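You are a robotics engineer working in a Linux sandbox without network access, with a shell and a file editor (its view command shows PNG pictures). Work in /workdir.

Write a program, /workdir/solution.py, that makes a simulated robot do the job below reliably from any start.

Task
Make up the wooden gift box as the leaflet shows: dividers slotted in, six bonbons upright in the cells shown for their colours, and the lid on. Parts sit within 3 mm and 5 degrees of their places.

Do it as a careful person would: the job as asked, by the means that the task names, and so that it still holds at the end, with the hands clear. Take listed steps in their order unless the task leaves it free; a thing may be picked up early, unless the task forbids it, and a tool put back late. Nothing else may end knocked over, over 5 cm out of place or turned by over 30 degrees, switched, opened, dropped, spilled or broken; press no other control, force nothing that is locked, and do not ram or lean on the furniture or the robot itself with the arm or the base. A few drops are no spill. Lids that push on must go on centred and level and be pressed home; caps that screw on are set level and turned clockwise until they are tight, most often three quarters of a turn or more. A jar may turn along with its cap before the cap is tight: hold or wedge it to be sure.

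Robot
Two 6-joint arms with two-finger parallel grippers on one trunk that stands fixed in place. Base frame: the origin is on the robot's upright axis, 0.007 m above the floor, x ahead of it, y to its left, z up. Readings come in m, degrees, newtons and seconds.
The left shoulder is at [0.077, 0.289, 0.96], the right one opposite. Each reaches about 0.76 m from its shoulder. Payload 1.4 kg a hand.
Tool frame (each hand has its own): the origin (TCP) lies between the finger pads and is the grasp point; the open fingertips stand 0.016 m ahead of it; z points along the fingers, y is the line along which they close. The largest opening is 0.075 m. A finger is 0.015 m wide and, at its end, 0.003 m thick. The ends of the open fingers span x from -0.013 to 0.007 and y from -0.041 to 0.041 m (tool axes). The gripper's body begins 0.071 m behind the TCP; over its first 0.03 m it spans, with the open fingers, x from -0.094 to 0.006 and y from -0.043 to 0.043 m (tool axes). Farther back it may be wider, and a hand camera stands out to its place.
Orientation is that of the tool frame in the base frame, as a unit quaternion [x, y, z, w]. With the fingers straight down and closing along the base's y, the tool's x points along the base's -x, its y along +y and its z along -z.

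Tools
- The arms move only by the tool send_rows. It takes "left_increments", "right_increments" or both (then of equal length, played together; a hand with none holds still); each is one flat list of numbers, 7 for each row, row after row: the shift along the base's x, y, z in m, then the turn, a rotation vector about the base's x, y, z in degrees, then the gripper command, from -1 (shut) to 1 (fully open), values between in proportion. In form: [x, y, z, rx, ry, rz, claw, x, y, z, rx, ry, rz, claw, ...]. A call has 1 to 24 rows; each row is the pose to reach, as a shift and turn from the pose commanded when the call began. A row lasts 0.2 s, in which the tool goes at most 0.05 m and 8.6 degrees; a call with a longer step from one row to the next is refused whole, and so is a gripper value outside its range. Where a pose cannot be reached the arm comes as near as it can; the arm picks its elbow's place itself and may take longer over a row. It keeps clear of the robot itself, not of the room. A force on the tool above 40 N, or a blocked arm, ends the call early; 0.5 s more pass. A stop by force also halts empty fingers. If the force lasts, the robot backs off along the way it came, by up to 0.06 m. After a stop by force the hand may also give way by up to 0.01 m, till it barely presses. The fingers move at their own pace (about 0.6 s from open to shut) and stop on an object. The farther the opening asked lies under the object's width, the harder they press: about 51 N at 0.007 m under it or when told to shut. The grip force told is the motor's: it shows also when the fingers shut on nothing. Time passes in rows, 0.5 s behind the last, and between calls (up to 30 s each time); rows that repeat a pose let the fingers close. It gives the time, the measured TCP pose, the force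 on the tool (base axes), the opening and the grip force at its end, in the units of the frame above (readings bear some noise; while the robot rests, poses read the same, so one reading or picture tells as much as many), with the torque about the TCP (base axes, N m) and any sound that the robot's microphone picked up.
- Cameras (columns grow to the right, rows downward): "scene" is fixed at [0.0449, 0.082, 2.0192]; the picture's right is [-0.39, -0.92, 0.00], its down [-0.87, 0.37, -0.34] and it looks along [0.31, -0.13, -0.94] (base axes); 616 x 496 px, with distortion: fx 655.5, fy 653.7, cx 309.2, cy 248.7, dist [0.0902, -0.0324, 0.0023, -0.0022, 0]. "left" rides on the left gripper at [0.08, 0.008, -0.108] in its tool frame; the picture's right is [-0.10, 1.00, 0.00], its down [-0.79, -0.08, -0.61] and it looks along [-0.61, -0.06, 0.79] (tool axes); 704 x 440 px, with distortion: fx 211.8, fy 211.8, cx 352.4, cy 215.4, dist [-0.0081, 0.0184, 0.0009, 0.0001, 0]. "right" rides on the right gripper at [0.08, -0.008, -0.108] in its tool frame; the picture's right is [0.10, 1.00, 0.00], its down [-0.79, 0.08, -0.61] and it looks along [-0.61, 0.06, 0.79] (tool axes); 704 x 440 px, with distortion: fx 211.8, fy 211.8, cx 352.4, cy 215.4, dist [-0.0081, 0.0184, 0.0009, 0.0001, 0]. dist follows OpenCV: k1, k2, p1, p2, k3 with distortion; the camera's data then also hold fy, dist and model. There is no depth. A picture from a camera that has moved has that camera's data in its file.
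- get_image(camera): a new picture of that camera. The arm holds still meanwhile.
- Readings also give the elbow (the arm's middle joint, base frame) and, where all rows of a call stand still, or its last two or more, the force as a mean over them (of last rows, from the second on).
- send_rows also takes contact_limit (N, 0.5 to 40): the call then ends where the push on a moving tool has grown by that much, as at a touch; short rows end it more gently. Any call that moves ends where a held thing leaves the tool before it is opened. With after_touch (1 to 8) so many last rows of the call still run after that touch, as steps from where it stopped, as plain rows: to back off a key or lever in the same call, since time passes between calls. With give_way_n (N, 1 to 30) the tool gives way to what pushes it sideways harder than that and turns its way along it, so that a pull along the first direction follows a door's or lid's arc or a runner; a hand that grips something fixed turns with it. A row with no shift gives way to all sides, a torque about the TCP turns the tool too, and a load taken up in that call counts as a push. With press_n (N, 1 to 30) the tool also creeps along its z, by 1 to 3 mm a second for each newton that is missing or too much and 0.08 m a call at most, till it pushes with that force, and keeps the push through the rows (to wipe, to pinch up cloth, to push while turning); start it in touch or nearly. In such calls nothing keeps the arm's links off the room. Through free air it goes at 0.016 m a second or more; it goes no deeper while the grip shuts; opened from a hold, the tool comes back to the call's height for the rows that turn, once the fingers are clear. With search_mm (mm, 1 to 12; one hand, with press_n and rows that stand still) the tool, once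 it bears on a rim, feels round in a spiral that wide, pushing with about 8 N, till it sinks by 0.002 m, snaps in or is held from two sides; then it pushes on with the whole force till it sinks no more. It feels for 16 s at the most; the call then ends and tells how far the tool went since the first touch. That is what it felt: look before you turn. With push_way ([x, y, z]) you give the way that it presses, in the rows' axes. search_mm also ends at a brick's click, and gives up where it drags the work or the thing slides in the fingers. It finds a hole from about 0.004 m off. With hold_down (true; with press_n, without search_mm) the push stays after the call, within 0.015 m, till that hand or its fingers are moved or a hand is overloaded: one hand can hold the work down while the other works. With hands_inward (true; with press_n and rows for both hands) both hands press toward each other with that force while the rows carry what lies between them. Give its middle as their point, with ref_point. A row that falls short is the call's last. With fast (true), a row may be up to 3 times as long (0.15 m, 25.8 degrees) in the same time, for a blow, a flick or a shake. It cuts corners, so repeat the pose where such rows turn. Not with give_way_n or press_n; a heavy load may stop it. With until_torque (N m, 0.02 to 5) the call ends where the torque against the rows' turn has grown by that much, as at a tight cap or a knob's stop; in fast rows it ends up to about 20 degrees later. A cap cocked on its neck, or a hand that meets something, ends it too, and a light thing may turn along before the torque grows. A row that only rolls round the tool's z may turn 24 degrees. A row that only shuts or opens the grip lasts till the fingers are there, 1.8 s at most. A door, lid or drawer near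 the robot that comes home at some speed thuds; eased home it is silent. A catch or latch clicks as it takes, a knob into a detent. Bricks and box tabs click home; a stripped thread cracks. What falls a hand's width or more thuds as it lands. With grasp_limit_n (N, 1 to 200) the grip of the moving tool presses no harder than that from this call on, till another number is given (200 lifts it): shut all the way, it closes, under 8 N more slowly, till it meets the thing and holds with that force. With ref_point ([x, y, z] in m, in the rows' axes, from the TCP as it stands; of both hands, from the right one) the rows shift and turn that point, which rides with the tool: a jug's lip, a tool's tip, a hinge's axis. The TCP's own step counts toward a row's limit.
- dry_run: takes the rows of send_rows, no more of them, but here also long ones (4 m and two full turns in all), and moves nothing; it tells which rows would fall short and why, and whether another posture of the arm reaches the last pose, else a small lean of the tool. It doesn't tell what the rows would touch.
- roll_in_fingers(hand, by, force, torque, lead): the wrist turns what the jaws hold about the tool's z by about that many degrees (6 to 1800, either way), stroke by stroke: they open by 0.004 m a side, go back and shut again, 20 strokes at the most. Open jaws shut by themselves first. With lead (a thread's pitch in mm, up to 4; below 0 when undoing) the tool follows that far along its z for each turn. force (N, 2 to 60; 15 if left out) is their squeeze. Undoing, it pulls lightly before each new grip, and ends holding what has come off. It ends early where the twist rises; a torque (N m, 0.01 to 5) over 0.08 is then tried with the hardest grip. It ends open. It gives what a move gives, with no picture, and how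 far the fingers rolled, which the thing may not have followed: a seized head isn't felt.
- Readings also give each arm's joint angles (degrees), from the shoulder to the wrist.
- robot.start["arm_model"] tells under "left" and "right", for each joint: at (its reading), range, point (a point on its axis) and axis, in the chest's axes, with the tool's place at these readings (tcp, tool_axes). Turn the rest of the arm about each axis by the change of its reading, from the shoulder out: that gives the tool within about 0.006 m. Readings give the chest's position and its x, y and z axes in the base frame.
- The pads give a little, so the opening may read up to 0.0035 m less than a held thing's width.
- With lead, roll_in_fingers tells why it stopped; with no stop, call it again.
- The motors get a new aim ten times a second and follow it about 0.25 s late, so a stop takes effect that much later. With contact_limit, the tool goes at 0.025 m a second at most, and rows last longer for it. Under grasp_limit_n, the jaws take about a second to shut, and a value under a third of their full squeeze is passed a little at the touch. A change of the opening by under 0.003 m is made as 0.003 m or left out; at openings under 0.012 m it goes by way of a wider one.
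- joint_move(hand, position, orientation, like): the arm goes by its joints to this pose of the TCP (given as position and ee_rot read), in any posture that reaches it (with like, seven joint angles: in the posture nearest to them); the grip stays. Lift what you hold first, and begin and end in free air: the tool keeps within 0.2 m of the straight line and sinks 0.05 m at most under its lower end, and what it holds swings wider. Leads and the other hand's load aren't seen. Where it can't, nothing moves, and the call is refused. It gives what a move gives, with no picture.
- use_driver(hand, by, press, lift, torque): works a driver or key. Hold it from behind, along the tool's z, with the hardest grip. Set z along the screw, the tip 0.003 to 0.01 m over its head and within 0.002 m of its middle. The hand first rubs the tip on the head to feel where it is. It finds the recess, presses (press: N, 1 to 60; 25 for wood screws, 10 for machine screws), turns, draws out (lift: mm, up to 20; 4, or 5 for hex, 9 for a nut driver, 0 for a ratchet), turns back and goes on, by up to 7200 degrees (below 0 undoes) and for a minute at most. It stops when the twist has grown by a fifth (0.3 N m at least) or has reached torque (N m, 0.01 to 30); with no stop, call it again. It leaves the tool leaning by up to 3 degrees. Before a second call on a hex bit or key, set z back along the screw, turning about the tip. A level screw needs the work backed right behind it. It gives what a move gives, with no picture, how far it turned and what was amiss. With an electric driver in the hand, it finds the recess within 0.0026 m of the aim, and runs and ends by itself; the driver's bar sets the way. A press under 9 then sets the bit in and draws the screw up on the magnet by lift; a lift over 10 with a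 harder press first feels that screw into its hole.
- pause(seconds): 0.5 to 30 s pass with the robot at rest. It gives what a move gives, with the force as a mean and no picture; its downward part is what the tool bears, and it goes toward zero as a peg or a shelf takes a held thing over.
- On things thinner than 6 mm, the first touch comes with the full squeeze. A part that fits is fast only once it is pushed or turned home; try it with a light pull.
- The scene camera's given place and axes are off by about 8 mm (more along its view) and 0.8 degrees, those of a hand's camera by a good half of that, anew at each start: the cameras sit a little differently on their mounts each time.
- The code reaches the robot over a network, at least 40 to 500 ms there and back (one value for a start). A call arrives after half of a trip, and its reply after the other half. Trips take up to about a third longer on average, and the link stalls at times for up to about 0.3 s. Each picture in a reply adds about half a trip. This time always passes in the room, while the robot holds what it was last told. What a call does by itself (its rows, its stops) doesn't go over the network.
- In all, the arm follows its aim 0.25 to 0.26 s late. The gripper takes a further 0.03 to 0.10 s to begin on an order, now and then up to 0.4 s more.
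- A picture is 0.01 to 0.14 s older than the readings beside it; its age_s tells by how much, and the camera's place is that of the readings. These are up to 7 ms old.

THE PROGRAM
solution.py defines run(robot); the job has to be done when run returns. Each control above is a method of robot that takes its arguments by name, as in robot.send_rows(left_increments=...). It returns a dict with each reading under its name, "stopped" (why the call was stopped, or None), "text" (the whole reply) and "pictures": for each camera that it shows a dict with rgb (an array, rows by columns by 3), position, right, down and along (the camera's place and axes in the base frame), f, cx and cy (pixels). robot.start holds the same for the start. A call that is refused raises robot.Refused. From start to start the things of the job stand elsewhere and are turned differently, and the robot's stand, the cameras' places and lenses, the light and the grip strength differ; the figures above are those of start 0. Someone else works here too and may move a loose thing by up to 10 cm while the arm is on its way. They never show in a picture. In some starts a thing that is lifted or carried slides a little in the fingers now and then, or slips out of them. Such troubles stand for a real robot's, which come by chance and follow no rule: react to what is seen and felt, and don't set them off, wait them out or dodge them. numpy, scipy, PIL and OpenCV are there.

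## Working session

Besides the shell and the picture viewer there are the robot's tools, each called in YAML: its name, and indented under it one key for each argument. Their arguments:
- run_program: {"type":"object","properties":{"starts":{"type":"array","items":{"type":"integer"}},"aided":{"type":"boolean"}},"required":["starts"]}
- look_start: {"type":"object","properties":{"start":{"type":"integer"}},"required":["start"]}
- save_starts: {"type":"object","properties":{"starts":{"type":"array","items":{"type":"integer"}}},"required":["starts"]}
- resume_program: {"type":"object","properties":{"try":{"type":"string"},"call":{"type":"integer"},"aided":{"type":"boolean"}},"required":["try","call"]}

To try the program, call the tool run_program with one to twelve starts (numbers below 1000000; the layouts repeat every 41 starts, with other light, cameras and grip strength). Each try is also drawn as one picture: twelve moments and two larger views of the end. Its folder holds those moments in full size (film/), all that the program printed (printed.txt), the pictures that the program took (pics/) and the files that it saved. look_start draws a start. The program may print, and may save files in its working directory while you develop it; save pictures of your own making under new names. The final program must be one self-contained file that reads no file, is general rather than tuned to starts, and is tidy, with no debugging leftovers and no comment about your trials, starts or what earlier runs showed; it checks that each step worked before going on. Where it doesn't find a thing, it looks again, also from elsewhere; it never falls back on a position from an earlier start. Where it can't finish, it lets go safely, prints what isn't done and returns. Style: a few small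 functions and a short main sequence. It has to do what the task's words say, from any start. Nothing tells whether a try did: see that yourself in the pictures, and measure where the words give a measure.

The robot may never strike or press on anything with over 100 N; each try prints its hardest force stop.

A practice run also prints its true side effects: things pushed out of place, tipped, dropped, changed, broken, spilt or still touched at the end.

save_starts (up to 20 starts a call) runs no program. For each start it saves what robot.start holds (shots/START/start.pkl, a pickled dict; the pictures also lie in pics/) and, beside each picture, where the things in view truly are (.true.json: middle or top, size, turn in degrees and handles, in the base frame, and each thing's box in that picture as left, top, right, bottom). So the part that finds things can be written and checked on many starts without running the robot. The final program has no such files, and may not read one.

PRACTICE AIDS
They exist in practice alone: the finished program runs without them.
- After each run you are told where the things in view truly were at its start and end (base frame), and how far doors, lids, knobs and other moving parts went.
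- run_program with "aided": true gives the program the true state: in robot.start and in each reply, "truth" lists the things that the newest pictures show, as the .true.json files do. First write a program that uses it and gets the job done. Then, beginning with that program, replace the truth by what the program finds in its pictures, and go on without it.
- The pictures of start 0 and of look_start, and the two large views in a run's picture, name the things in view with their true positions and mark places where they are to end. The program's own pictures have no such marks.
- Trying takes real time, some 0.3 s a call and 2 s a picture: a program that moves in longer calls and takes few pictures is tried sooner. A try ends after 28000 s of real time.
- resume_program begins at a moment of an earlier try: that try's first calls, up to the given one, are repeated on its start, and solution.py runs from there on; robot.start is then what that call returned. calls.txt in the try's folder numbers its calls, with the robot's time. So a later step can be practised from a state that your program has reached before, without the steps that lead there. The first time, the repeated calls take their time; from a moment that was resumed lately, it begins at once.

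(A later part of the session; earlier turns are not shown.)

```bash
cd /workdir && cat src/f_bench.py; cat dev/tail.py; ls runs | tail -20; ls runs/070_start338 | head -20
```

```text
# ------------------------------------------------------------------------------ the work place

# Where the left hand looks over the table from (x, y, z, yaw, tilt); the right one mirrors them.
LOOKOUTS = [(320, 300, 930, -30, 5), (400, 200, 890, 25, 15), (440, 60, 890, -15, 20),
            (320, 40, 920, -45, 5), (290, 130, 920, 5, 0)]
PARKED = (300, 420, 930, 0, 5)
RESTING = (20, 20, 3, 0.7, 0.7, 10)


class Bench:
    """The hands, and what is known of the table and the things on it."""

    def __init__(self, robot, parts):
        self.hands = [Hand(robot, "left", 1), Hand(robot, "right", -1)]
        self.parts, self.table, self.mishaps = parts, 740.0, 0
        self.bonbons = [part for part in parts if part.round]
        self.top = self.bare = None     # maps of the table's top, and of where nothing stands on it
        self.box = Thing("box", BOX, [hold for y in (-46.9, 46.9)
                                      for hold in holds((0, y, RIM - 12), 0, 7, 20, range(0, 46, 5))])
        self.rack = Thing("rack", None)
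        self.things = [self.box, self.rack] + parts
        for divider, slot in zip(parts, RACK_SLOTS):
            divider.place(slot, self.rack)
        self.shape_rack()

    def shape_rack(self):
        self.rack.shape = rack_shape([(p.shape, p.offset) for p in self.parts if p.home is self.rack])

    def go(self, hand, target, height=76):
        """Take the hand to the target above everything on the table, with the other one aside."""
        for other in self.hands:
            if other is not hand and norm((other.tool - station(other, PARKED))[:3, 3]) > 40:
                other.travel(station(other, PARKED), self.table + 110)
        hand.travel(target, self.table + (90 if hand.held is self.box else height))

    def find(self, view, thing):
        """Note where the view shows the thing; tells whether it does."""
        if thing.home:
            if self.find(view, thing.home) and thing.home is self.rack:
                frame, _ = fit(view, thing.shape, thing.pose, (2, 0.3, 0.1, 6, 0.1, 0.3))
                thing.offset = thing.offset @ shift(x=(inv(thing.pose) @ frame)[0, 3])
            return not thing.home.lost
        frame = self.resting_pose(view, thing)
        thing.lost = frame is None
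        if not thing.lost:
            turned, symmetry = heading(inv(frame) @ thing.pose), thing.shape.symmetry
            thing.place(frame @ turn(z=symmetry * round(turned / symmetry)))
        return not thing.lost

    def resting_pose(self, view, thing):
        """Where the view shows a loose thing, if it does; away from its last place it must match well."""
        if isinstance(thing.shape, TippedDome):
            clearness, _, frame = match_tipped(view, [thing.shape], [thing.pose], 12)
            return frame if clearness > 0.45 else None
        height = thing.pose[2, 3] - self.table
        if abs(height) < 20:
            guesses = [shift(z=0 if thing.soft else np.clip(height, 0, 3) - height) @ levelled(thing.pose)]
        else:
            guesses = [thing.pose] if thing.shape is LID else []    # it may lie on the box
        frame, quality = best_match(view, thing.shape, guesses, RESTING)
        if quality < 0.8:
            guesses += sweep(view, thing.shape, self.table, self.top)
            frame, quality = best_match(view, thing.shape, guesses, RESTING)
        expected = quality > 0 and norm((frame - thing.pose)[:3, 3]) < 25
        return frame if quality > (0.6 if expected else 0.8) else None

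    def green(self, view):
        """The map of where the view shows the bare table top."""
        return sample(view.colour("table"), view.pixels(np.eye(4), patches(self.table))) > 0.3

    def unobstructed(self, view, hand):
        """The hand's view, less what it holds and the near side of the table behind the robot's stand."""
        if hand.held:
            view = view.without(hand.tool @ hand.grasp, hand.held.shape.hulls)
        if view.camera[0, 3] < 200:
            near = patches(self.table)[(self.green(view).sum(1) > 5).argmax(), 0, 0]
            view = view.without(shift(near, view.camera[1, 3], self.table),
                                [grid([-120, 0], range(-150, 151, 50), [0])])
        return view

    def inside(self, view, thing, frame):
        """The view of a thing at this pose in the box, less what stands before it."""
        eye, spot = view.eye(self.box.pose), (inv(self.box.pose) @ frame)[:3, 3]
        walls = [] if thing.shape is LID else list(BOX.blocks[:4])
        hulls = []
        if thing.soft:
            walls += [moved(part.seat, part.shape.blocks[0]) for part in self.parts[:3] if part.done]
            hulls += [moved(part.offset, part.shape.points) for part in self.bonbons
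                      if part.home is self.box and norm(eye - part.offset[:3, 3]) < norm(eye - spot) - 10]
        for wall in walls:
            axis, middle = np.ptp(wall, axis=0).argmin(), wall.mean(0)
            if ((eye - middle) * np.sign(middle - spot))[axis] > -4:
                hulls.append(grid(*wall.T))
        return view.without(self.box.pose, hulls)


def aside_from(view, things):
    """The view, less those of these things whose place is known."""
    for thing in things:
        if not thing.lost:
            view = view.without(thing.pose, thing.shape.hulls)
    return view


def station(hand, values):
    return hand_pose(*np.multiply(values, [1, hand.side, 1, hand.side, 1]))


def calibrate(bench, sightings):
    """Find the joints' errors that make all views agree, with things level and on one table."""
    if all(thing.round for _, thing, _, _ in sightings):
        raise Trouble("the box, the rack and the lid are nowhere to be seen")
    hands, things, readings, seen = map(np.array, zip(*sightings))
    flat = np.array([not thing.round for thing in things])

    def places(errors):
        frames = readings @ seen
        for hand, own in zip(bench.hands, errors.reshape(2, 6)):
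            mine = hands == hand
            frames[mine] = skewing(hand.side, readings, own)[mine] @ frames[mine]
        return frames

    def disagreement(errors):
        frames = places(errors)
        apart = [frames[things == thing, :3, 3] - np.median(frames[things == thing, :3, 3], 0)
                 for thing in dict.fromkeys(things)]
        return np.r_[np.vstack(apart).ravel() / 2.5, np.degrees(frames[flat, :2, 2]).ravel() / 0.7,
                     (frames[flat, 2, 3] - np.median(frames[flat, 2, 3])) / 2,
                     errors / np.tile([1, 1.5, 1.5, 3, 3, 3], 2)]

    errors = least_squares(disagreement, np.zeros(12), loss="soft_l1").x
    for hand, own in zip(bench.hands, errors.reshape(2, 6)):
        hand.errors = own
    frames = places(errors)
    bench.table = np.median(frames[flat, 2, 3])
    rays = (frames - readings @ [hand.mount for hand in hands])[:, :3, 3]
    frames[~flat, :3, 3] += (rays * (bench.table + DISH - frames[:, 2:3, 3]) / rays[:, 2:])[~flat]
    for thing in dict.fromkeys(things):
        own = frames[things == thing]
        thing.place(levelled(min(own, key=lambda frame: norm(own - frame, axis=(1, 2)).sum())))


def map_table(bench, shots):
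    """Note where the shots show the table's top to be bare, and how far it extends."""
    bench.bare = np.any([bench.green(Hand.view(*shot)) for shot in shots], 0)
    outlines, _ = cv2.findContours(np.uint8(bench.bare), cv2.RETR_EXTERNAL, cv2.CHAIN_APPROX_SIMPLE)
    bench.top = cv2.fillConvexPoly(np.zeros(bench.bare.shape, np.uint8),
                                   cv2.convexHull(max(outlines, key=cv2.contourArea)), 1)


def sightings_in(bench, shots):
    """What these shots show: the hand, the thing, the hand's reading and the thing's pose from there."""
    for hand, picture, reading in shots:
        view = hand.view(picture, reading)
        for thing in [thing for thing in bench.things if not thing.home]:
            freedom = (20, 20, 12, 0.1, 0.1, 0.1) if thing.round else (20, 20, 12, 4, 4, 10)
            guesses = [thing.pose] * (not thing.lost) + sweep(view, thing.shape, bench.table, bench.top)
            frame, quality = best_match(view, thing.shape, guesses, freedom)
            if quality > (0.85 if thing.round else 0.75):
                yield hand, thing, reading, hand.mount @ inv(view.camera) @ frame


def survey(bench):
    """Look over the table with both hands: find the things, the bare top and the arms' errors."""
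    shots = []
    for hand in bench.hands:
        for lookout in LOOKOUTS:
            bench.go(hand, station(hand, lookout))
            shots.append((hand, hand.look().picture, hand.reading))
        pictures = [picture for owner, picture, _ in shots if owner is hand]
        hand.mount, hand.cast = find_mount(pictures, hand.mount, hand.opening), table_tone(pictures)
    map_table(bench, shots)
    for _ in range(2):      # once the errors are roughly known, more is found in the same pictures
        calibrate(bench, list(sightings_in(bench, shots)))
        map_table(bench, shots)


def looks_around(bench, near):
    """Views from one lookout after another, first with the hand that is nearer to this place."""
    for hand in sorted(bench.hands, key=lambda hand: norm((hand.tool - near)[:3, 3])):
        for lookout in [] if hand.held else LOOKOUTS[::-1]:
            bench.go(hand, station(hand, lookout))
            yield hand.look()


def locate(bench, thing):
    """Look for the thing if it is not where it was last seen."""
    thing = thing.home or thing
    if thing.lost and not any(bench.find(view, thing) for view in looks_around(bench, thing.pose)):
        raise Impossible(f"the {thing.name} is nowhere to be seen")



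# ---- development only
import pickle as _pk, traceback as _tb, time as _time
np.set_printoptions(precision=1, suppress=True, linewidth=200)
REPLAY = False; _print = print; _out = []
def print(*a):
    _out.append(' '.join(str(x) for x in a))
    if REPLAY: _print(_out[-1])
    else: open('out.txt', 'a').write(_out[-1] + '\n')
class _Rec:
    def __init__(s, r): s.r = r; s.start = r.start; s.Refused = r.Refused; s.log = []; s.n = 0; s.truth = {}; s.t = 0
    def _do(s, name, kw):
        o = getattr(s.r, name)(**kw); s.n += 1
        c = dict(o)
        if c.get('pictures'): c['pictures'] = {k: {a: b for a, b in p.items() if a != 'rgb'} for k, p in c['pictures'].items()}
        s.log.append((name, kw, c)); s.t = o.get('t', s.t)
        if name == 'get_image': s.truth = o.get('truth', [])
        else:
            s.last = o; t = o['text']
            if o['stopped'] or 'reach' in t or 'sound' in t or 'heard' in t or 'thud' in t or 'click' in t: print('   #%d TEXT' % s.n, [l for l in t.split('\n') if not l.startswith(('left_', 'right_', 'chest', 't:'))])
        return o
    def send_rows(s, **kw): return s._do('send_rows', kw)
    def get_image(s, **kw): return s._do('get_image', kw)
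    def pause(s, **kw): return s._do('pause', kw)
_run = run
def run(robot):
    global REC
    REC = _Rec(robot); t0 = _time.process_time()
    try: _run(REC)
    except Exception: print(_tb.format_exc())
    print('END calls', REC.n, 'pics', sum(l[0] == 'get_image' for l in REC.log), 't', REC.t, 'cpu %.0f' % (_time.process_time() - t0))
    _print('\n'.join(l[-160:] for l in _out if l[:1] != ' ')[-120:])
    if not REPLAY: _pk.dump((robot.start, REC.log), open('log.pkl', 'wb'))
def _tp(t): return pose(np.array(t['centre']) * 1e3) @ turn(z=t['yaw'])
def _true(name, near):
    c = [t for t in REC.truth if name in t['name'] and (name != 'box' or t['name'] == 'wooden gift box')]
    return min(c, key=lambda t: norm(_tp(t)[:3, 3] - near[:3, 3])) if c else None
def _wrap(name, before=None, after=None):
    if name not in globals(): return
    f = globals()[name]
    def g(*a, **k):
        if before: before(*a, **k)
        r = f(*a, **k)
        if after: after(r, *a, **k)
        return r
    globals()[name] = g
_Q = {}
def _inbox(bench, thing, frame, seat=None):
    b, p = _true('box', bench.box.pose), _true(thing.name, frame)
    if not (b and p): return ''
    B = _tp(b) @ shift(z=-20); B = B @ turn(z=180 * round(heading(inv(B) @ bench.box.pose) / 180))
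    h = 12.5 if thing.soft else 14 if thing.name == 'lid' else 9
    return 'T%s %s' % (moved(inv(B @ (_Q['seat'] if seat is None else seat)), [_tp(p)[:3, 3]])[0] - [0, 0, h], p['tilt'])
def _obs(r, bench, hand, goal, *a, **k):
    f = hand.tool @ hand.grasp
    q = lambda t: '%.2f' % max([x[1] for x in _Q.get(id(t.shape), [(0, 0)])])
    F = np.array(REC.last[hand.name + '_wrist_force']).round().astype(int)
    if hand.held and goal is bench.box:
        print('  #%d' % REC.n, offsets_of(inv(goal.pose @ _Q['seat']) @ f), _inbox(bench, hand.held, f), 'q', q(goal), q(hand.held), 'slid', offsets_of(inv(hand.hold.spot) @ hand.hold.tool @ hand.grasp @ hand.hold.spot)[[0, 2, 4]], 'F%d' % F[2], 'w%.1f' % hand.opening)
    else: print('  #%d' % REC.n, goal.name, offsets_of(inv(goal.pose @ _Q['facing']) @ f), 'q', q(goal), 'F', F, 'z %.1f' % (goal.pose[2, 3] - bench.table))
def _pick(bench, thing, plan):
    _Q.update(facing=plan.facing, hold=plan.hold.tool, seat=thing.seat @ plan.way)
    print(' PICK #%d' % REC.n, thing.name, plan.hand.name, 'at', thing.pose[:3, 3], 'tilt %.0f yaw %.0f' % (np.degrees(np.arcsin(plan.hold.tool[0, 2])), heading(thing.pose @ plan.facing @ plan.hold.tool)), 'to yaw %.0f' % heading(bench.box.pose @ _Q['seat'] @ plan.hold.tool), 'roll %.0f' % np.degrees(plan.hold.tool[2, 1]))
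def _fit(r, view, shape, *a, **k):
    if _Q.get('view') is not view.picture:
        for key in [key for key in _Q if isinstance(key, int)]: del _Q[key]
    _Q['view'] = view.picture; _Q.setdefault(id(shape), []).append(r)
    if REPLAY and (not KEEP or view.picture['n'] in KEEP): FITS.setdefault(view.picture['n'], [view]).append((shape, *r))
FITS = {}; KEEP = set()
_wrap('observe', after=_obs); _wrap('pick', before=_pick); _wrap('fit', after=_fit)
_wrap('carry', before=lambda b, t, p: print(' CARRY', t.name, offsets_of(t.pose)[[0, 1, 5]].astype(int), offsets_of(p)[[0, 1, 5]].astype(int)))
_wrap('survey', after=lambda r, b, *a: print(' SURVEY #%d table %.1f' % (REC.n, b.table), [h.errors for h in b.hands], 'missing', [p.name for p in b.parts if p.lost]))
def _bp(plan, bench, thing, seat): _Q.update(seat=thing.seat @ plan.way)
_wrap('best_plan', after=_bp); _wrap('back_off', before=lambda *a: print(' BACK #%d' % REC.n))
def _seat(r, b, p):
    S = p.seat @ p.plan.way; f, q = max(_Q.get(id(p.shape), [(p.pose, 0)]), key=lambda x: x[1])
    print(' SEAT #%d' % REC.n, p.name, '%.1f' % r, offsets_of(inv(b.box.pose @ S) @ f)[:2 if p.round else 6], _inbox(b, p, p.pose, S), '%.2f' % q)
_wrap('misfit', after=_seat)
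def _seek(r, b, p, near, *a):
    t = _true(p.name, near)
    print(' SEEK #%d' % REC.n, p.name[:2], near[:2, 3].astype(int), r and (r.name[:2], offsets_of(r.pose)[[0, 1, 5]].astype(int).tolist(), 'boxed' * bool(r.home)), _Q.get('mt'), t and ('T', [round(c * 1e3) for c in t['centre']], t['tilt']))
_wrap('seek', after=_seek); _wrap('match_tipped', after=lambda r, v, *a: (_fit((r[2], r[0]), v, r[1]), _Q.update(mt='%.2f t%d' % (r[0], r[1].tilt))))
_wrap('square_up', after=lambda r, b, h: print(' SQUARED #%d' % REC.n, offsets_of(h.hold.tool @ h.grasp)))
069_start250
069_start256
069_start325
069_start333
070_start334
070_start335
070_start336
070_start337
070_start338
070_start339
070_start340
070_start341
070_start342
070_start343
071_start334
072_start334
073_start334
074_start334
075_start334
076_start297
calls.txt
film
film.png
pics
printed.txt
solution.py
```

```bash
cd /workdir && cat src/b_shapes.py src/c_vision.py
```

```text
# ------------------------------------------------------------------------------------ shapes

# Tones are the logarithms of brightness, of red over green and of green over blue. A colour is
# given by its tones less those of the green table top, and by their tolerances.
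GREEN_TOP = (4.5, -0.28, 0.15)
COLOURS = {
    "table": ((0.0, 0.0, 0.0), (0.8, 0.16, 0.15)),
    "wood": ((0.55, 0.40, 0.24), (1.0, 0.16, 0.34)),
    "slat": ((0.0, 0.68, 0.58), (0.9, 0.20, 0.60)),
    "ribbon": ((-0.1, 1.45, 0.25), (0.8, 0.50, 0.50)),
    "brown": ((-0.9, 0.80, 0.28), (0.9, 0.40, 0.52)),
    "cup": ((-0.65, 0.63, 0.2), (0.8, 0.33, 0.42)),
    "green": ((0.0, 0.02, 0.90), (0.9, 0.17, 0.52)),
    "orange": ((0.25, 0.73, 1.10), (0.85, 0.20, 0.55)),
    "pink": ((0.15, 0.78, -0.27), (0.9, 0.35, 0.22)),
    "purple": ((-0.6, 0.88, -1.13), (1.0, 0.58, 0.68)),
    "white": ((0.5, 0.30, -0.05), (0.75, 0.13, 0.12)),
}
RIM, FLOOR = 40.0, 5.0              # heights in the box
CELL_X, CELL_Y = 44.4, 22.45        # middle of a corner cell
LONG, SHORT, SLAT = 67.5, 42.9, 18.0    # half lengths and height of the dividers
PLUG, LID_TOP = 6.5, 12.5           # heights on the lid
TIP = 16.0                          # from the tool's origin to the fingertips
RACK_TOP, DISH = 17.8, 3.0          # heights of the rack and of the dish's floor
RACK_SLOTS = [shift(x, 0, 12) @ turn(z=90) for x in (-40, 0, 40)]


def ring(x, y, z):
    corners = [(-x, -y, z), (x, -y, z), (x, y, z), (-x, y, z)]
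    return [(corners[i - 1], corners[i]) for i in range(4)]


def cuboid(x, y, low, high):
    posts = [((a, b, low), (a, b, high)) for a in (-x, x) for b in (-y, y)]
    return ring(x, y, low) + ring(x, y, high) + posts


def along(edges, step=2.5, least=4):
    """Points spread over the edges, and the direction of the edge at each."""
    points, ways = [], []
    for start, end in np.array(edges, float):
        count = max(least, int(norm(end - start) / step))
        points.append(np.linspace(start, end, count + 2)[1:-1])
        ways.append(np.tile((end - start) / norm(end - start), (count, 1)))
    return np.vstack(points), np.vstack(ways)


def dots(edges):
    return along(edges, step=16, least=3)[0]


class Solid:
    """A thing made of blocks: its edges, and the spots that show (+) or lack (-) a colour.

    Its frame lies in the middle of its underside, x along its length and z up.
    """

    def __init__(self, blocks, edges, spots, symmetry=180):
        self.blocks, self.edges = np.array(blocks, float), np.array(edges, float)
        self.spots, self.symmetry = spots, symmetry
        self.points, self.ways = along(edges)
        self.hulls = [grid(*block.T) for block in self.blocks]

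    def hides(self, points, eye):
        """Which of the points lie behind this thing, as seen from the eye."""
        rays = (eye - points)[:, None] + 1e-9
        low = (self.blocks.min(1) + 0.1 - points[:, None]) / rays
        high = (self.blocks.max(1) - 0.1 - points[:, None]) / rays
        enters, leaves = np.minimum(low, high).max(2), np.maximum(low, high).min(2)
        return (np.maximum(enters, 0) < leaves).any(1)

    def outline(self, eye):
        shown = ~self.hides(self.points, eye)
        return self.points[shown], self.ways[shown]


def circle(radius, height, count):
    angles = np.linspace(0, 2 * np.pi, count, endpoint=False)
    return np.c_[radius * np.cos(angles), radius * np.sin(angles), [height] * count]


def silhouette(points, eye):
    """The corners of the outline that these points have, as seen from the eye."""
    rays = (points - eye) @ facing_axes(eye).T
    return points[cv2.convexHull(np.float32(rays[:, :2] / rays[:, 2:]), returnPoints=False).ravel()]


class Dome:
    """A bonbon: a flattened ball in a brown paper cup, which only a brown one is not told from."""

    symmetry = 1

    def __init__(self, colour):
        girth = 13.97 if colour == "brown" else 14.12    # a dark one looks slimmer
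        middle = 13.2 if colour == "brown" else 14.8
        profile = [(girth * np.cos(a), middle + 10.3 * np.sin(a)) for a in np.linspace(0, 1.5, 12)]
        profile += [(girth + 0.25, 8.1)] + [(13.4, -1.4)] * (colour == "brown")
        self.points = np.vstack([circle(radius, height, 48) for radius, height in profile])
        self.hulls = [np.vstack([self.points, circle(13.6, 0, 24)])]
        self.spots = [(colour, np.vstack([circle(11, 14, 12), circle(4, 14, 4)]), 1),
                      (colour, circle(22, 14, 12), -1)]
        self.ways_to_lie = [TippedDome(colour, tilt) for tilt in (0, 88, 111, 146, 180)]

    def outline(self, eye):
        corners = silhouette(self.points, eye)
        following = np.roll(corners, 1, 0)
        matt = (corners[:, 2] < 20) | (unit(eye)[2] > 0.75)     # seen from low down, its top gleams
        return (corners + following)[matt] / 2, unit(following - corners)[matt]


class TippedDome:
    """A bonbon whose top has tipped over toward x by this angle."""

    symmetry = 360

    def __init__(self, colour, tilt):
        profile = [(14.3, -2.5), (13.8, -12)]
        profile += [(13.6 * np.cos(a), 0.9 + 10.4 * np.sin(a)) for a in np.linspace(0, 1.5, 10)]
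        points = np.vstack([circle(radius, height, 36) for radius, height in profile])
        self.body = grounded(turn(y=tilt), points)
        self.colour, self.tilt, self.points = colour, tilt, moved(self.body, points)
        self.hulls, self.spots = [self.points], self.spots_from(UP)

    def spots_from(self, eye):
        across = np.vstack([circle(r, np.sqrt(13 ** 2 - r ** 2), 2 * r) for r in (2, 5, 8, 10)])
        face, around = (self.body[:3, 3] + spots @ facing_axes(eye) for spots in (across, circle(19, 0, 16)))
        height = moved(inv(self.body), face)[:, 2]
        dome, cup = face[height > -1.5], face[height < -3.5]
        paper = ("brown", cup, len(cup)) if self.colour == "brown" else ("cup", cup, len(cup) / 2)
        return [spot for spot in ((self.colour, dome, len(dome)), paper, (self.colour, around, -15)) if spot[2]]

    def outline(self, eye):
        corners = silhouette(self.points, eye)
        points, ways = along(list(zip(corners, np.roll(corners, 1, 0))), least=1)
        rim = self.points[:0 if self.colour == "brown" else 36]
        outward = unit(rim - self.body[:3, 3])
        shown = dot(outward, unit(eye - rim))[:, 0] > 0.2
        return np.vstack([points, rim[shown]]), np.vstack([ways, np.cross(outward, self.body[:3, 2])[shown]])


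def box_shape():
    walls = [[(-72, s * 43.4, 0), (72, s * 50.4, RIM)] for s in (-1, 1)]
    walls += [[(s * 64.8, -50.4, 0), (s * 72, 50.4, RIM)] for s in (-1, 1)]
    grooves = [((s * 64.8, y, RIM), (s * 72, y, RIM)) for s in (-1, 1) for y in (-3.7, 3.7)]
    spots = [("wood", dots(ring(68.4, 46.9, RIM)), 1),
             ("wood", dots(ring(78, 56, RIM) + ring(78, 56, 0)), -1),
             ("ribbon", grid([-8, 8], [-35, -20, 20, 35], [RIM]), -0.5)]
    return Solid(walls + [[(-72, -50.4, 0), (72, 50.4, FLOOR)]],
                 cuboid(72, 50.4, 0.5, RIM) + ring(64.8, 43.4, RIM) + grooves, spots)


def lid_shape():
    blocks = [[(-72, -50.4, PLUG), (72, 50.4, LID_TOP)], [(-23.6, -6.6, LID_TOP), (23.6, 6.6, 28)]]
    ribbon = [((x, -50.4, LID_TOP), (x, 50.4, LID_TOP)) for x in (-17.9, 17.9)]
    spots = [("wood", grid([-66, -48, -30, 30, 48, 66], [-45, -22, 22, 45], [LID_TOP]), 1),
             ("ribbon", grid([-9, 9], [-45, -30, 30, 45], [LID_TOP]), 1),
             ("wood", dots(ring(80, 58, LID_TOP)), -1)]
    return Solid(blocks, cuboid(72, 50.4, PLUG, LID_TOP) + cuboid(23.6, 6.6, LID_TOP, 28) + ribbon,
                 spots)


def divider_shape(half):
    spots = [("slat", dots([((-half, 0, z), (half, 0, z)) for z in (12, 17)]), 1),
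             ("slat", dots(ring(half + 10, 12, 12)), -1)]
    return Solid([[(-half, -1.5, 0), (half, 1.5, SLAT)]], cuboid(half, 1.5, 0, SLAT), spots)


def rack_shape(dividers):
    """The rack with these (shape, pose) dividers. Once it is touched they may lean in their slots."""
    blocks, edges = [[(-55, -25, 0), (55, 25, RACK_TOP)]], cuboid(55, 25, 0.3, RACK_TOP)
    edges += [moved(slot, [(-25, side, 5.8), (25, side, 5.8)])
              for slot in RACK_SLOTS[:3 - len(dividers)] for side in (-1.9, 1.9)]
    spots = [("table", dots(ring(66, 36, 9)), 0.4), ("table", dots(ring(50, 20, RACK_TOP)), -0.7)]
    for shape, slot in dividers:
        blocks.append(moved(slot, shape.blocks[0]))
        edges += [moved(slot, edge) for edge in shape.edges[:4 if len(dividers) < 3 else None]]
    if dividers:
        spots[:0] = [("slat", np.vstack([moved(slot, shape.spots[i][1]) for shape, slot in dividers]), weight)
                     for i, weight in enumerate((1, -0.5))]
    return Solid(blocks, edges, spots, symmetry=360)


def finger_corners(opening, side):
    """The corners of a finger's outline in the tool frame: down its back, up its outer side."""
    corners = np.array([(-33.7, 0.9, -16.1), (-6.7, 0, TIP), (6, 0, TIP), (6, 2.7, TIP),
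                        (6.2, 7.4, -11.3), (6.1, 15.7, -31.1)])
    return (corners + [0, opening / 2, 0]) * [1, side, 1]


def finger_edges(opening):
    chains = [finger_corners(opening, side)[::side] for side in (-1, 1)]
    return [edge for chain in chains for edge in zip(chain, chain[1:])]


def gripper_hulls(opening):
    """What the gripper hides from its camera, as convex pieces in the tool frame."""
    hulls = [grid([-94, 6], [-52, 52], [-71, -88]), grid([-60, 6], [-60, 60], [-59, -71])]
    for side in (-1, 1):
        corners = finger_corners(max(opening, 0), side)
        root = np.array([(-68, 0, -60), (6, 0, -60), (6, 26, -48), (6, 27, -66)]) + [0, opening / 2, 0]
        hulls += [corners[:5], np.vstack([corners[[0, 2, 4, 5]], root * [1, side, 1]])]
    return hulls


BOX, LID = box_shape(), lid_shape()
FINGER_PROFILE = along(finger_edges(0), step=1)[0] * [1, 0, 1]


# ------------------------------------------------------------------------------------ seeing

PATCH = 5


def camera_pose(picture):
    axes = np.c_[picture["right"], picture["down"], picture["along"]]
    return pose(np.array(picture["position"]) * 1000, Rotation.from_matrix(axes).as_matrix())


def blurred(image, sigma):
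    return cv2.GaussianBlur(image, (0, 0), sigma)


def sample(image, pixels, method=cv2.INTER_LINEAR):
    """The image's values at these places; zero outside it."""
    flat = pixels.reshape(-1, pixels.shape[-2], 2).astype(np.float32)
    parts = [cv2.remap(image, flat[i:i + 30000], None, method) for i in range(0, len(flat), 30000)]
    return np.concatenate(parts).reshape(pixels.shape[:-1] + image.shape[2:])


def tones_of(rgb, blur=1):
    red, green, blue = cv2.split(np.log(blurred(np.float32(rgb), blur) + 12))
    return np.dstack([(red + green) / 2, red - green, green - blue])


def table_tone(pictures):
    """How this camera shows the green table top; other colours are measured against it."""
    some = np.vstack([tones_of(picture["rgb"])[::3, ::3].reshape(-1, 3) for picture in pictures])
    some = some[(some[:, 0] > 3.7) & (some[:, 2] > -0.1) & (some[:, 2] < 0.5)]
    return np.median(some[some[:, 1] < np.percentile(some[:, 1], 4) + 0.14], 0)


class View:
    """A picture, the pose of its camera, and which of its pixels nothing known covers."""

    def __init__(self, picture, camera, cast=0):
        self.picture, self.camera, self.cast = picture, camera, cast
        self.rgb = picture["rgb"].astype(np.float32)
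        red, green, blue = cv2.split(self.rgb + 12)
        self.layers = np.dstack([self.rgb, 50 * np.log(2 * red / (green + blue))])
        self.clear = np.zeros(self.rgb.shape[:2], np.float32)
        self.clear[4:-4, 4:-4] = 1
        self.colour_maps = {}

    def pixels(self, frames, points):
        seen = moved(inv(self.camera) @ frames, points)
        depth = np.maximum(seen[..., 2], 1)
        x, y = np.clip(seen[..., 0] / depth, -4, 4), np.clip(seen[..., 1] / depth, -4, 4)
        lens, r = self.picture, x * x + y * y
        k1, k2, p1, p2, k3 = lens.get("dist", np.zeros(5))
        within = np.minimum(r, 4)
        gain = 1 + within * (k1 + within * (k2 + within * k3))
        u = x * gain + 2 * p1 * x * y + p2 * (r + 2 * x * x)
        v = y * gain + 2 * p2 * x * y + p1 * (r + 2 * y * y)
        return np.stack([u * lens["f"] + lens["cx"], v * lens.get("fy", lens["f"]) + lens["cy"]], -1)

    def eye(self, frame):
        return (inv(frame) @ self.camera)[:3, 3]

    def without(self, frame, hulls):
        """This view, less what these convex pieces of a thing at that pose hide."""
        view = copy(self)
        view.clear, view.colour_maps = self.clear.copy(), {}
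        for points in hulls:
            polygon = cv2.convexHull(self.pixels(frame, points).round().astype(np.int32))
            cv2.fillConvexPoly(view.clear, polygon, 0)
            cv2.polylines(view.clear, [polygon], True, 0, 4)
        return view

    def shows(self, pixels):
        return sample(self.clear, pixels) > 0.9

    @cached_property
    def tones(self):
        return np.minimum(tones_of(self.rgb) - self.cast, np.float32([9, 1.5, 1.2]))

    def colour(self, name):
        """From 1 where a pixel has this colour to -1 where it has not; 0 where it is covered."""
        if name not in self.colour_maps:
            middle, spread = np.float32(COLOURS[name])
            if name != "table":     # other things share only half of what is odd in the table's tone
                middle -= (self.cast - GREEN_TOP) / 2
            distance = (((self.tones - middle) / spread) ** 2).sum(2)
            self.colour_maps[name] = (2 / (1 + distance ** 3) - 1) * self.clear
        return self.colour_maps[name]

    @cached_property
    def edges(self):
        """Strength and direction of the picture's edges, the latter by twice its angle."""
        tones = tones_of(self.rgb, 0.8) * np.float32([1, 2.5, 1.2])
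        dx, dy = cv2.Sobel(tones, -1, 1, 0), cv2.Sobel(tones, -1, 0, 1)
        return np.dstack([dot(dx, dx) - dot(dy, dy), 2 * dot(dx, dy)]) / (dot(dx, dx) + dot(dy, dy) + 0.3)

    def edge_field(self, blur):
        return blurred(self.edges * self.clear[..., None], blur)

    def project(self, shape, frame):
        """The shape's visible outline: points, their pixels, and the normals in the picture."""
        points, ways = shape.outline(self.eye(frame))
        pixels = self.pixels(frame, points)
        run = self.pixels(frame, points + ways) - pixels
        normals = run[:, ::-1] * [1, -1] / (norm(run, axis=1, keepdims=True) + 1e-9)
        shown = self.shows(pixels)
        if shown.sum() < np.clip(len(shown) / 6, 12, 36):
            raise Trouble("too little of it is in view")
        return points[shown], pixels[shown], normals[shown]

    def edges_near(self, pixels, normals, reach):
        """How far along each normal the likeliest edge lies, and how strong it is."""
        steps = np.arange(-reach - 1.5, reach + 1.6, 0.5)
        lines = pixels[:, None] + steps[:, None] * normals[:, None]
        beside = (normals[:, ::-1] * [1, -1])[:, None]
        profile = sum(sample(self.layers, lines + k * beside, cv2.INTER_CUBIC) for k in (-1, 0, 1)) / 3
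        slope = norm(profile[:, 2:] - profile[:, :-2], axis=2)
        before, here, after, steps = slope[:, :-2], slope[:, 1:-1], slope[:, 2:], steps[2:-2]
        peaks = here * ((here >= before) & (here > after) & self.shows(lines[:, 2:-2]))
        best = np.arange(len(peaks)), (peaks * np.exp(-(steps / reach) ** 2)).argmax(1)
        bend = np.minimum(before[best] - 2 * here[best] + after[best], -1e-3)
        return steps[best[1]] + np.clip((before[best] - after[best]) / bend, -1, 1) / 4, peaks[best]


def colour_score(view, spots, frames):
    """How well the colours suit a shape's spots at each of these poses, from -1 to 1."""
    total = sum(weight * sample(view.colour(colour), view.pixels(frames, points)).mean(-1)
                for colour, points, weight in spots)
    return total / sum(abs(weight) for _, _, weight in spots)


def edge_score(view, field, shape, frames):
    """How well the edges follow the shape's outline at each of these neighbouring poses."""
    points, _, normals = view.project(shape, frames[len(frames) // 2])
    x, y = normals.T
    return (sample(field, view.pixels(frames, points)) * np.c_[x * x - y * y, 2 * x * y]).sum(2).mean(1)


def colour_share(view, shape, frame, credit):
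    """The share of the shape's visible spots that have its main colour, with so many taken on trust."""
    colour, points, _ = shape.spots[0]
    pixels = view.pixels(frame, points)
    return ((sample(view.colour(colour), pixels) > 0).sum() + credit) / max(view.shows(pixels).sum() + credit, 1)


def fit(view, shape, guess, freedom, reaches=(5, 3, 2, 1.5), pivot=np.eye(4)):
    """Pull the shape's outline onto the picture's edges: its pose and the share that matches.

    The freedom tells how far it may lie from the guess, along and about the pivot's axes.
    """
    def frames(offsets):
        return guess @ pivot @ displaced(offsets) @ inv(pivot)

    offsets, stiffness = np.zeros(6), 1 / np.square(freedom, dtype=float)
    for reach in reaches:
        points, pixels, normals = view.project(shape, frames(offsets))
        gaps, strength = view.edges_near(pixels, normals, reach)
        nudged = view.pixels(frames(offsets + 0.01 * np.eye(6)), points)
        slopes = ((nudged - pixels) * normals).sum(2).T / 0.01
        trust, step = np.clip((strength - 4) / 25, 0, 1), np.zeros(6)
        for scale in (reach / 2, reach / 3, reach / 4, reach / 5):
            weights = trust / (1 + ((gaps - slopes @ step) / scale) ** 2) * 4
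            step = np.linalg.solve(slopes.T * weights @ slopes + np.diag(stiffness),
                                   slopes.T * weights @ gaps - stiffness * offsets)
        offsets += step
    rarity = ((normals @ normals.T) ** 8).sum(1) ** -0.5     # lest long parallel edges decide alone
    return frames(offsets), np.average((abs(gaps - slopes @ step) < 0.7) & (strength > 6), weights=rarity)


def home_in(view, shape, guess):
    """The pose near the guess that colours and edges support best, found on ever finer grids."""
    for step, count in ((6, 4), (2, 2)):
        eye = view.eye(guess)
        pixel = norm(eye) / view.picture["f"]
        across = np.arange(-count, count + 1) * step * min(pixel, 1.0)
        turns = np.arange(-2, 3) * step / 2 if shape.symmetry > 1 else [0]
        offsets = grid(across, across, np.array([-1, 0, 1]) * step * 0.008, [0], [0], turns)
        offsets[:, :3] = offsets[:, :3] * [1, 1, 0] + offsets[:, 2:3] * eye
        frames, field = guess @ displaced(offsets), view.edge_field(step / 2 / max(pixel, 1))
        scores = 2 * edge_score(view, field, shape, frames) + colour_score(view, shape.spots, frames)
        guess = frames[scores.argmax()]
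    return guess


def match_tipped(view, shapes, guesses, reach):
    """Which of these shapes of a bonbon is seen within reach of a guess: how clearly, the shape, its pose."""
    def best(shape, guess, reach, step, depths=(0,)):
        across, eye = np.arange(-reach, reach + 0.1, step), view.eye(guess)
        frames = guess @ pose(grid(across, across, depths) @ facing_axes(eye))
        try:
            scores = edge_score(view, field, shape, frames)
        except Trouble:
            return 0, shape, guess
        scores += 0.4 * colour_score(view, shape.spots_from(eye), frames)
        return scores.max(), shape, frames[scores.argmax()]

    field = view.edge_field(0.7)
    rough = [max((best(shape, guess, reach, 1.2) for guess in guesses), key=itemgetter(0)) for shape in shapes]
    return max((best(shape, frame, 0.6, 0.6, range(-4, 5, 2)) for _, shape, frame in rough), key=itemgetter(0))


def patches(height):
    """The middles of the squares in which the table is mapped."""
    return grid(np.arange(150, 800, PATCH), np.arange(-450, 550, PATCH), [height]).reshape(650 // PATCH, -1, 3)


def sweep(view, shape, height, area):
    """The likeliest poses of the shape anywhere in this area of the table."""
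    colour, points, _ = shape.spots[0]
    pixels = view.pixels(shift(z=points[:, 2].mean()), patches(height))
    hits = np.uint8(sample(cv2.dilate(view.colour(colour), np.ones((3, 3))), pixels) > 0)
    size = 2 * int(norm(points[:, :2], axis=1).min() / PATCH) + 1
    places = patches(height)[cv2.dilate(hits, np.ones((size, size))) & area > 0]
    if not len(places):
        return []
    frames = np.concatenate([pose(places) @ turn(z=angle) for angle in range(0, shape.symmetry, 10)])
    scores = np.concatenate([colour_score(view, shape.spots, frames[i:i + 4000])
                             for i in range(0, len(frames), 4000)])
    found = []
    while len(found) < 3 and scores.max() > 0.25:
        found.append(frames[scores.argmax()])
        apart = norm(frames[:, :2, 3] - found[-1][:2, 3], axis=1)
        scores[(apart < 20) & (frames[:, :3, 0] @ found[-1][:3, 0] > 0.8)] = -1
    return found


def best_match(view, shape, guesses, freedom):
    """The best pose that any of the guesses leads to and its quality; no pose if none is sound."""
    solid = isinstance(shape, Solid)

    def starts(guess):
        yield guess
        yield home_in(view, shape, guess)
        if solid and best is not None:      # one side of a wall is like the other
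            yield from guess @ pose(circle(4, 0, 8))
            ways = np.array([(1, 0, 0), (0, 1, 0), unit(view.eye(best))])
            yield from levelled(best) @ pose(np.vstack([np.zeros(3), 7 * ways, -7 * ways]))

    best, best_quality, best_score = None, 0, -np.inf
    for guess in guesses:
        with suppress(Trouble):
            for start in starts(guess):
                frame, quality = fit(view, shape, start, freedom)
                rise, slope = frame[2, 3] - guess[2, 3], lean(inv(guess) @ frame)
                score = quality - solid * (0.03 * (rise / freedom[2]) ** 2 + 0.01 * (slope / freedom[3]) ** 2)
                sound = quality > 0.55 and abs(rise) < 3 * freedom[2] + 0.02 * norm(view.eye(guess))
                sound &= slope < 4 + 2 * freedom[3]
                sound &= colour_share(view, shape, frame, 2 * solid) > 0.4 or quality > 0.8 and solid
                if sound and score > best_score + 0.02:
                    best, best_quality, best_score = frame, quality, score
                if best_score > 0.96:
                    return best, best_quality
    return best, best_quality


def find_mount(pictures, listed, opening):
    """Where the camera truly sits on its hand, from the dark fingers in its pictures."""
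    view = View({**pictures[0], "rgb": np.max([p["rgb"] for p in pictures], 0)}, listed)
    fingers = Solid([[(0, 0, 90), (1, 1, 91)]], finger_edges(opening), [])
    fingers.points, fingers.ways = along(fingers.edges, least=10)
    points, _, normals = view.project(fingers, np.eye(4))
    frames = pose(grid(*[np.arange(-13.5, 14, 1.5)] * 3))
    pixels, light = view.pixels(frames, points), np.log(blurred(view.rgb[..., 1], 1) + 10)
    contrast = sample(light, pixels + 2 * normals) - sample(light, pixels - 2 * normals)
    guess = frames[np.minimum(contrast, 0.6).mean(1).argmax()]
    tool, quality = fit(view, fingers, guess, (5, 5, 5, 0.3, 0.3, 0.3), (3, 2, 1.5))
    if quality < 0.7:
        raise Trouble("a hand's camera does not show its fingers clearly")
    return inv(tool) @ listed
```

```bash
cd /workdir && cat runs/070_start338/printed.txt; wc -l runs/070_start338/calls.txt; tail -150 runs/070_start338/calls.txt | cut -c1-150 | head -60; cat dev/pc.py; cat dev/cl.py; cat dev/t166.py
```

```text
Trying again: the hand does not come into line with the box
Trying again: the hand does not come into line with the box
Trying again: the hand does not come into line with the box
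Trying again: the hand does not come into line with the box
Trying again: the hand does not come into line with the box
Trying again: the hand does not come into line with the box
Trying again: the hand does not come into line with the box
Trying again: the hand does not come into line with the box
Stopping, as a step went wrong too often. Not in place: orange bonbon, white bonbon, purple bonbon, lid
425 runs/070_start338/calls.txt
276 561.2 s send_rows
277 561.3 s get_image
278 564.5 s send_rows
279 564.5 s get_image
280 568.6 s send_rows
281 568.6 s get_image
282 572.3 s send_rows
283 572.3 s get_image
284 575.4 s send_rows
285 575.4 s get_image
286 578.5 s send_rows
287 578.5 s get_image
288 581.6 s send_rows
289 581.7 s get_image
290 584.7 s send_rows
291 584.8 s get_image
292 587.8 s send_rows
293 587.9 s get_image
294 590.9 s send_rows
295 591.0 s get_image
296 593.8 s send_rows
297 593.9 s get_image
298 595.7 s send_rows
299 596.9 s send_rows
300 598.9 s send_rows
301 598.9 s get_image
302 602.0 s send_rows
303 602.0 s get_image
304 606.0 s send_rows
305 606.1 s get_image
306 609.8 s send_rows
307 609.8 s get_image
308 612.9 s send_rows
309 613.0 s get_image
310 616.0 s send_rows
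311 616.1 s get_image
312 619.1 s send_rows
313 619.2 s get_image
314 622.2 s send_rows
315 622.3 s get_image
316 625.4 s send_rows
317 625.4 s get_image
318 628.5 s send_rows
319 628.5 s get_image
320 631.4 s send_rows
321 631.4 s get_image
322 633.3 s send_rows
323 634.4 s send_rows
324 636.4 s send_rows
325 636.5 s get_image
326 639.7 s send_rows
327 639.7 s get_image
328 644.0 s send_rows
329 644.0 s get_image
330 647.7 s send_rows
331 647.7 s get_image
332 650.8 s send_rows
333 650.9 s get_image
334 654.0 s send_rows
335 654.0 s get_image
"""pictures by call number of a clean run: pc.py RUN a b [k x0 y0 x1 y1 cols]"""
import sys,glob,os,cv2,numpy as np
d=glob.glob(f'/workdir/runs/*{sys.argv[1]}')[0];a,b=map(int,sys.argv[2:4]);k,x0,y0,x1,y1,cols=[float(x) for x in sys.argv[4:]] or (2,250,60,450,240,4)
calls=[int(l.split()[0]) for l in open(d+'/calls.txt') if 'get_image' in l]
files=[f for f in sorted(glob.glob(d+'/pics/*.png'),key=lambda f:int(os.path.basename(f).split('_')[0])) if '/000_' not in f]
ims=[]
for n,f in zip(calls,files):
    if a<=n<=b:
        im=cv2.resize(cv2.imread(f)[int(y0):int(y1),int(x0):int(x1)],None,fx=k,fy=k,interpolation=cv2.INTER_CUBIC)
        im=np.uint8(255*(im/255)**.7);cv2.putText(im,f'{n} {os.path.basename(f)[:5]}',(3,16),0,.55,(0,255,255),2);ims.append(im)
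cols=int(cols)
while len(ims)%cols: ims.append(ims[0]*0)
cv2.imwrite('/workdir/tmp/a.png',np.vstack([np.hstack(ims[i:i+cols]) for i in range(0,len(ims),cols)]))
"""rebuild the bench of a clean run from its pictures"""
from u import *
def pic(d,n):
    f=glob.glob(f'{d}/pics/{n}*.png')[0]; j=json.load(open(f[:-4]+'.json')); j['rgb']=cv2.imread(f)[...,::-1].copy(); j['hand']='left' if 'left' in f else 'right'; return j
def listed(s): return camera_pose(dict(position=[.08,.008*s,-.108],right=[-.1*s,1,0],down=[-.79,-.08*s,-.61],along=[-.61,-.06*s,.79]))
def rebuild(run):
    d=glob.glob('/workdir/runs/*'+run)[0]
    class R: pass
    r=R(); r.start={'pictures':{}}
    for n,s in(('left',1),('right',-1)):
        p=pic(d,'000_'+n); T=camera_pose(p)@inv(listed(s)); r.start['pictures'][n]=p
        r.start.update({n+'_position':T[:3,3]/1e3,n+'_ee_rot':Rotation.from_matrix(T[:3,:3]).as_quat(),n+'_gripper_width':.075,n+'_grip_force':0,n+'_wrist_force':[0,0,0]})
    b=Bench(r,[*dividers(),*bonbons(),box_lid()]); b.d=d
    F=sorted(os.path.basename(f)[:3] for f in glob.glob(d+'/pics/*.png'))[3:13]; shots=[]
    for h,fs in zip(b.hands,(F[:5],F[5:])):
        h.listed=h.mount; P=[pic(d,n) for n in fs]; shots+=[(h,p,camera_pose(p)@inv(h.listed)) for p in P]
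        h.mount,h.cast=find_mount(P,h.mount,75),table_tone(P)
    map_table(b,shots)
    for _ in range(2): calibrate(b,list(sightings_in(b,shots))); map_table(b,shots)
    return b
def cached(run):
    f=f'/workdir/tmp/cl_{run}.pkl'; keys=('errors','mount','cast','listed')
    if not os.path.exists(f):
        b=rebuild(run); pickle.dump((b.hands[0].robot.start,b.d,b.table,b.top,b.bare,[[getattr(h,k) for k in keys] for h in b.hands],[(t.offset,t.lost) for t in b.things]),open(f,'wb'))
    start,d,table,top,bare,H,T=pickle.load(open(f,'rb'))
    class R: pass
    r=R(); r.start=start; b=Bench(r,[*dividers(),*bonbons(),box_lid()]); b.d,b.table,b.top,b.bare=d,table,top,bare
    for h,v in zip(b.hands,H):
        for k,x in zip(keys,v): setattr(h,k,x)
    for t,(o,l) in zip(b.things,T): t.offset,t.lost=o,l
    return b
def look(b,n,opening):
    p=pic(b.d,n); h=b.hands[p['hand']=='right']; h.opening=opening; h.reading=camera_pose(p)@inv(h.listed); return h,h.view(p,h.reading)
from cl import *
b=cached('070_start334')
def opening(n,d=None):
    if d: b.d=d
    h,v=look(b,n,28); v=View(v.picture,h.mount); best=[]
    gaps=[]
    for side in(-1,1):
        c=finger_corners(28,side)[::side];F=Solid([[(0,0,90),(1,1,91)]],list(zip(c,c[1:])),[]);F.points,F.ways=along(F.edges,least=10)
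        T,q=fit(v,F,np.eye(4),(.01,2,.01,.01,.01,.01),(3,2,1.5));gaps.append(T[1,3])
    return 28+gaps[1]-gaps[0]
for ns in ('212 214 216 218 220','281 283 285 287 289','367 369 371 373 376 380'):
    print([(n,round(opening(n),2)) for n in ns.split()])
print(opening('000_left','/workdir/runs/072_start334'))
```

View /workdir/runs/070_start338/film.png

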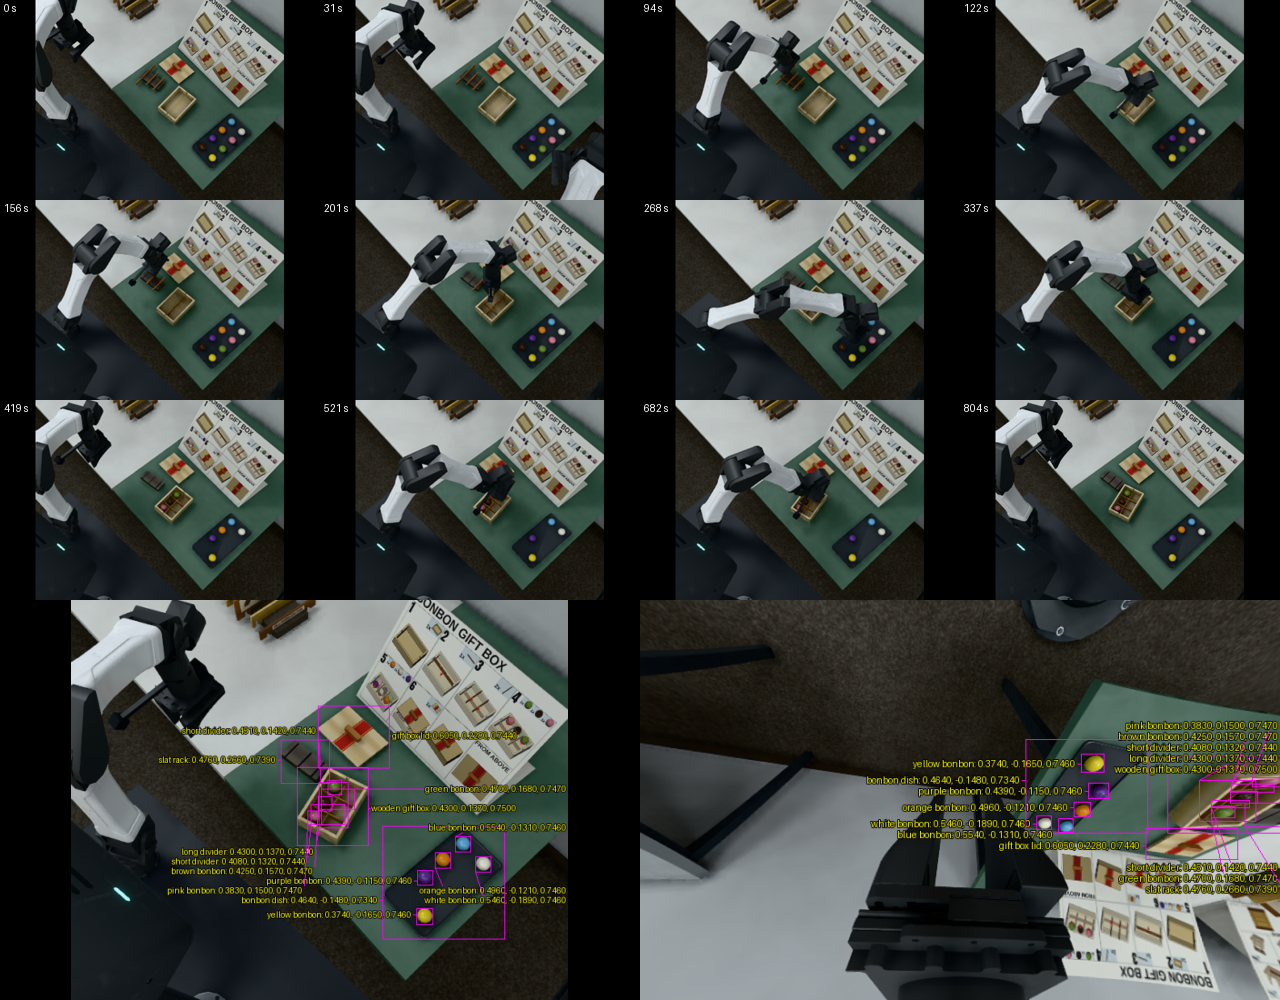

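```bash
cd /workdir && python3 dev/pc.py 070_start338 300 322 1.5 220 30 480 260 4
```

```text
(no output)
```

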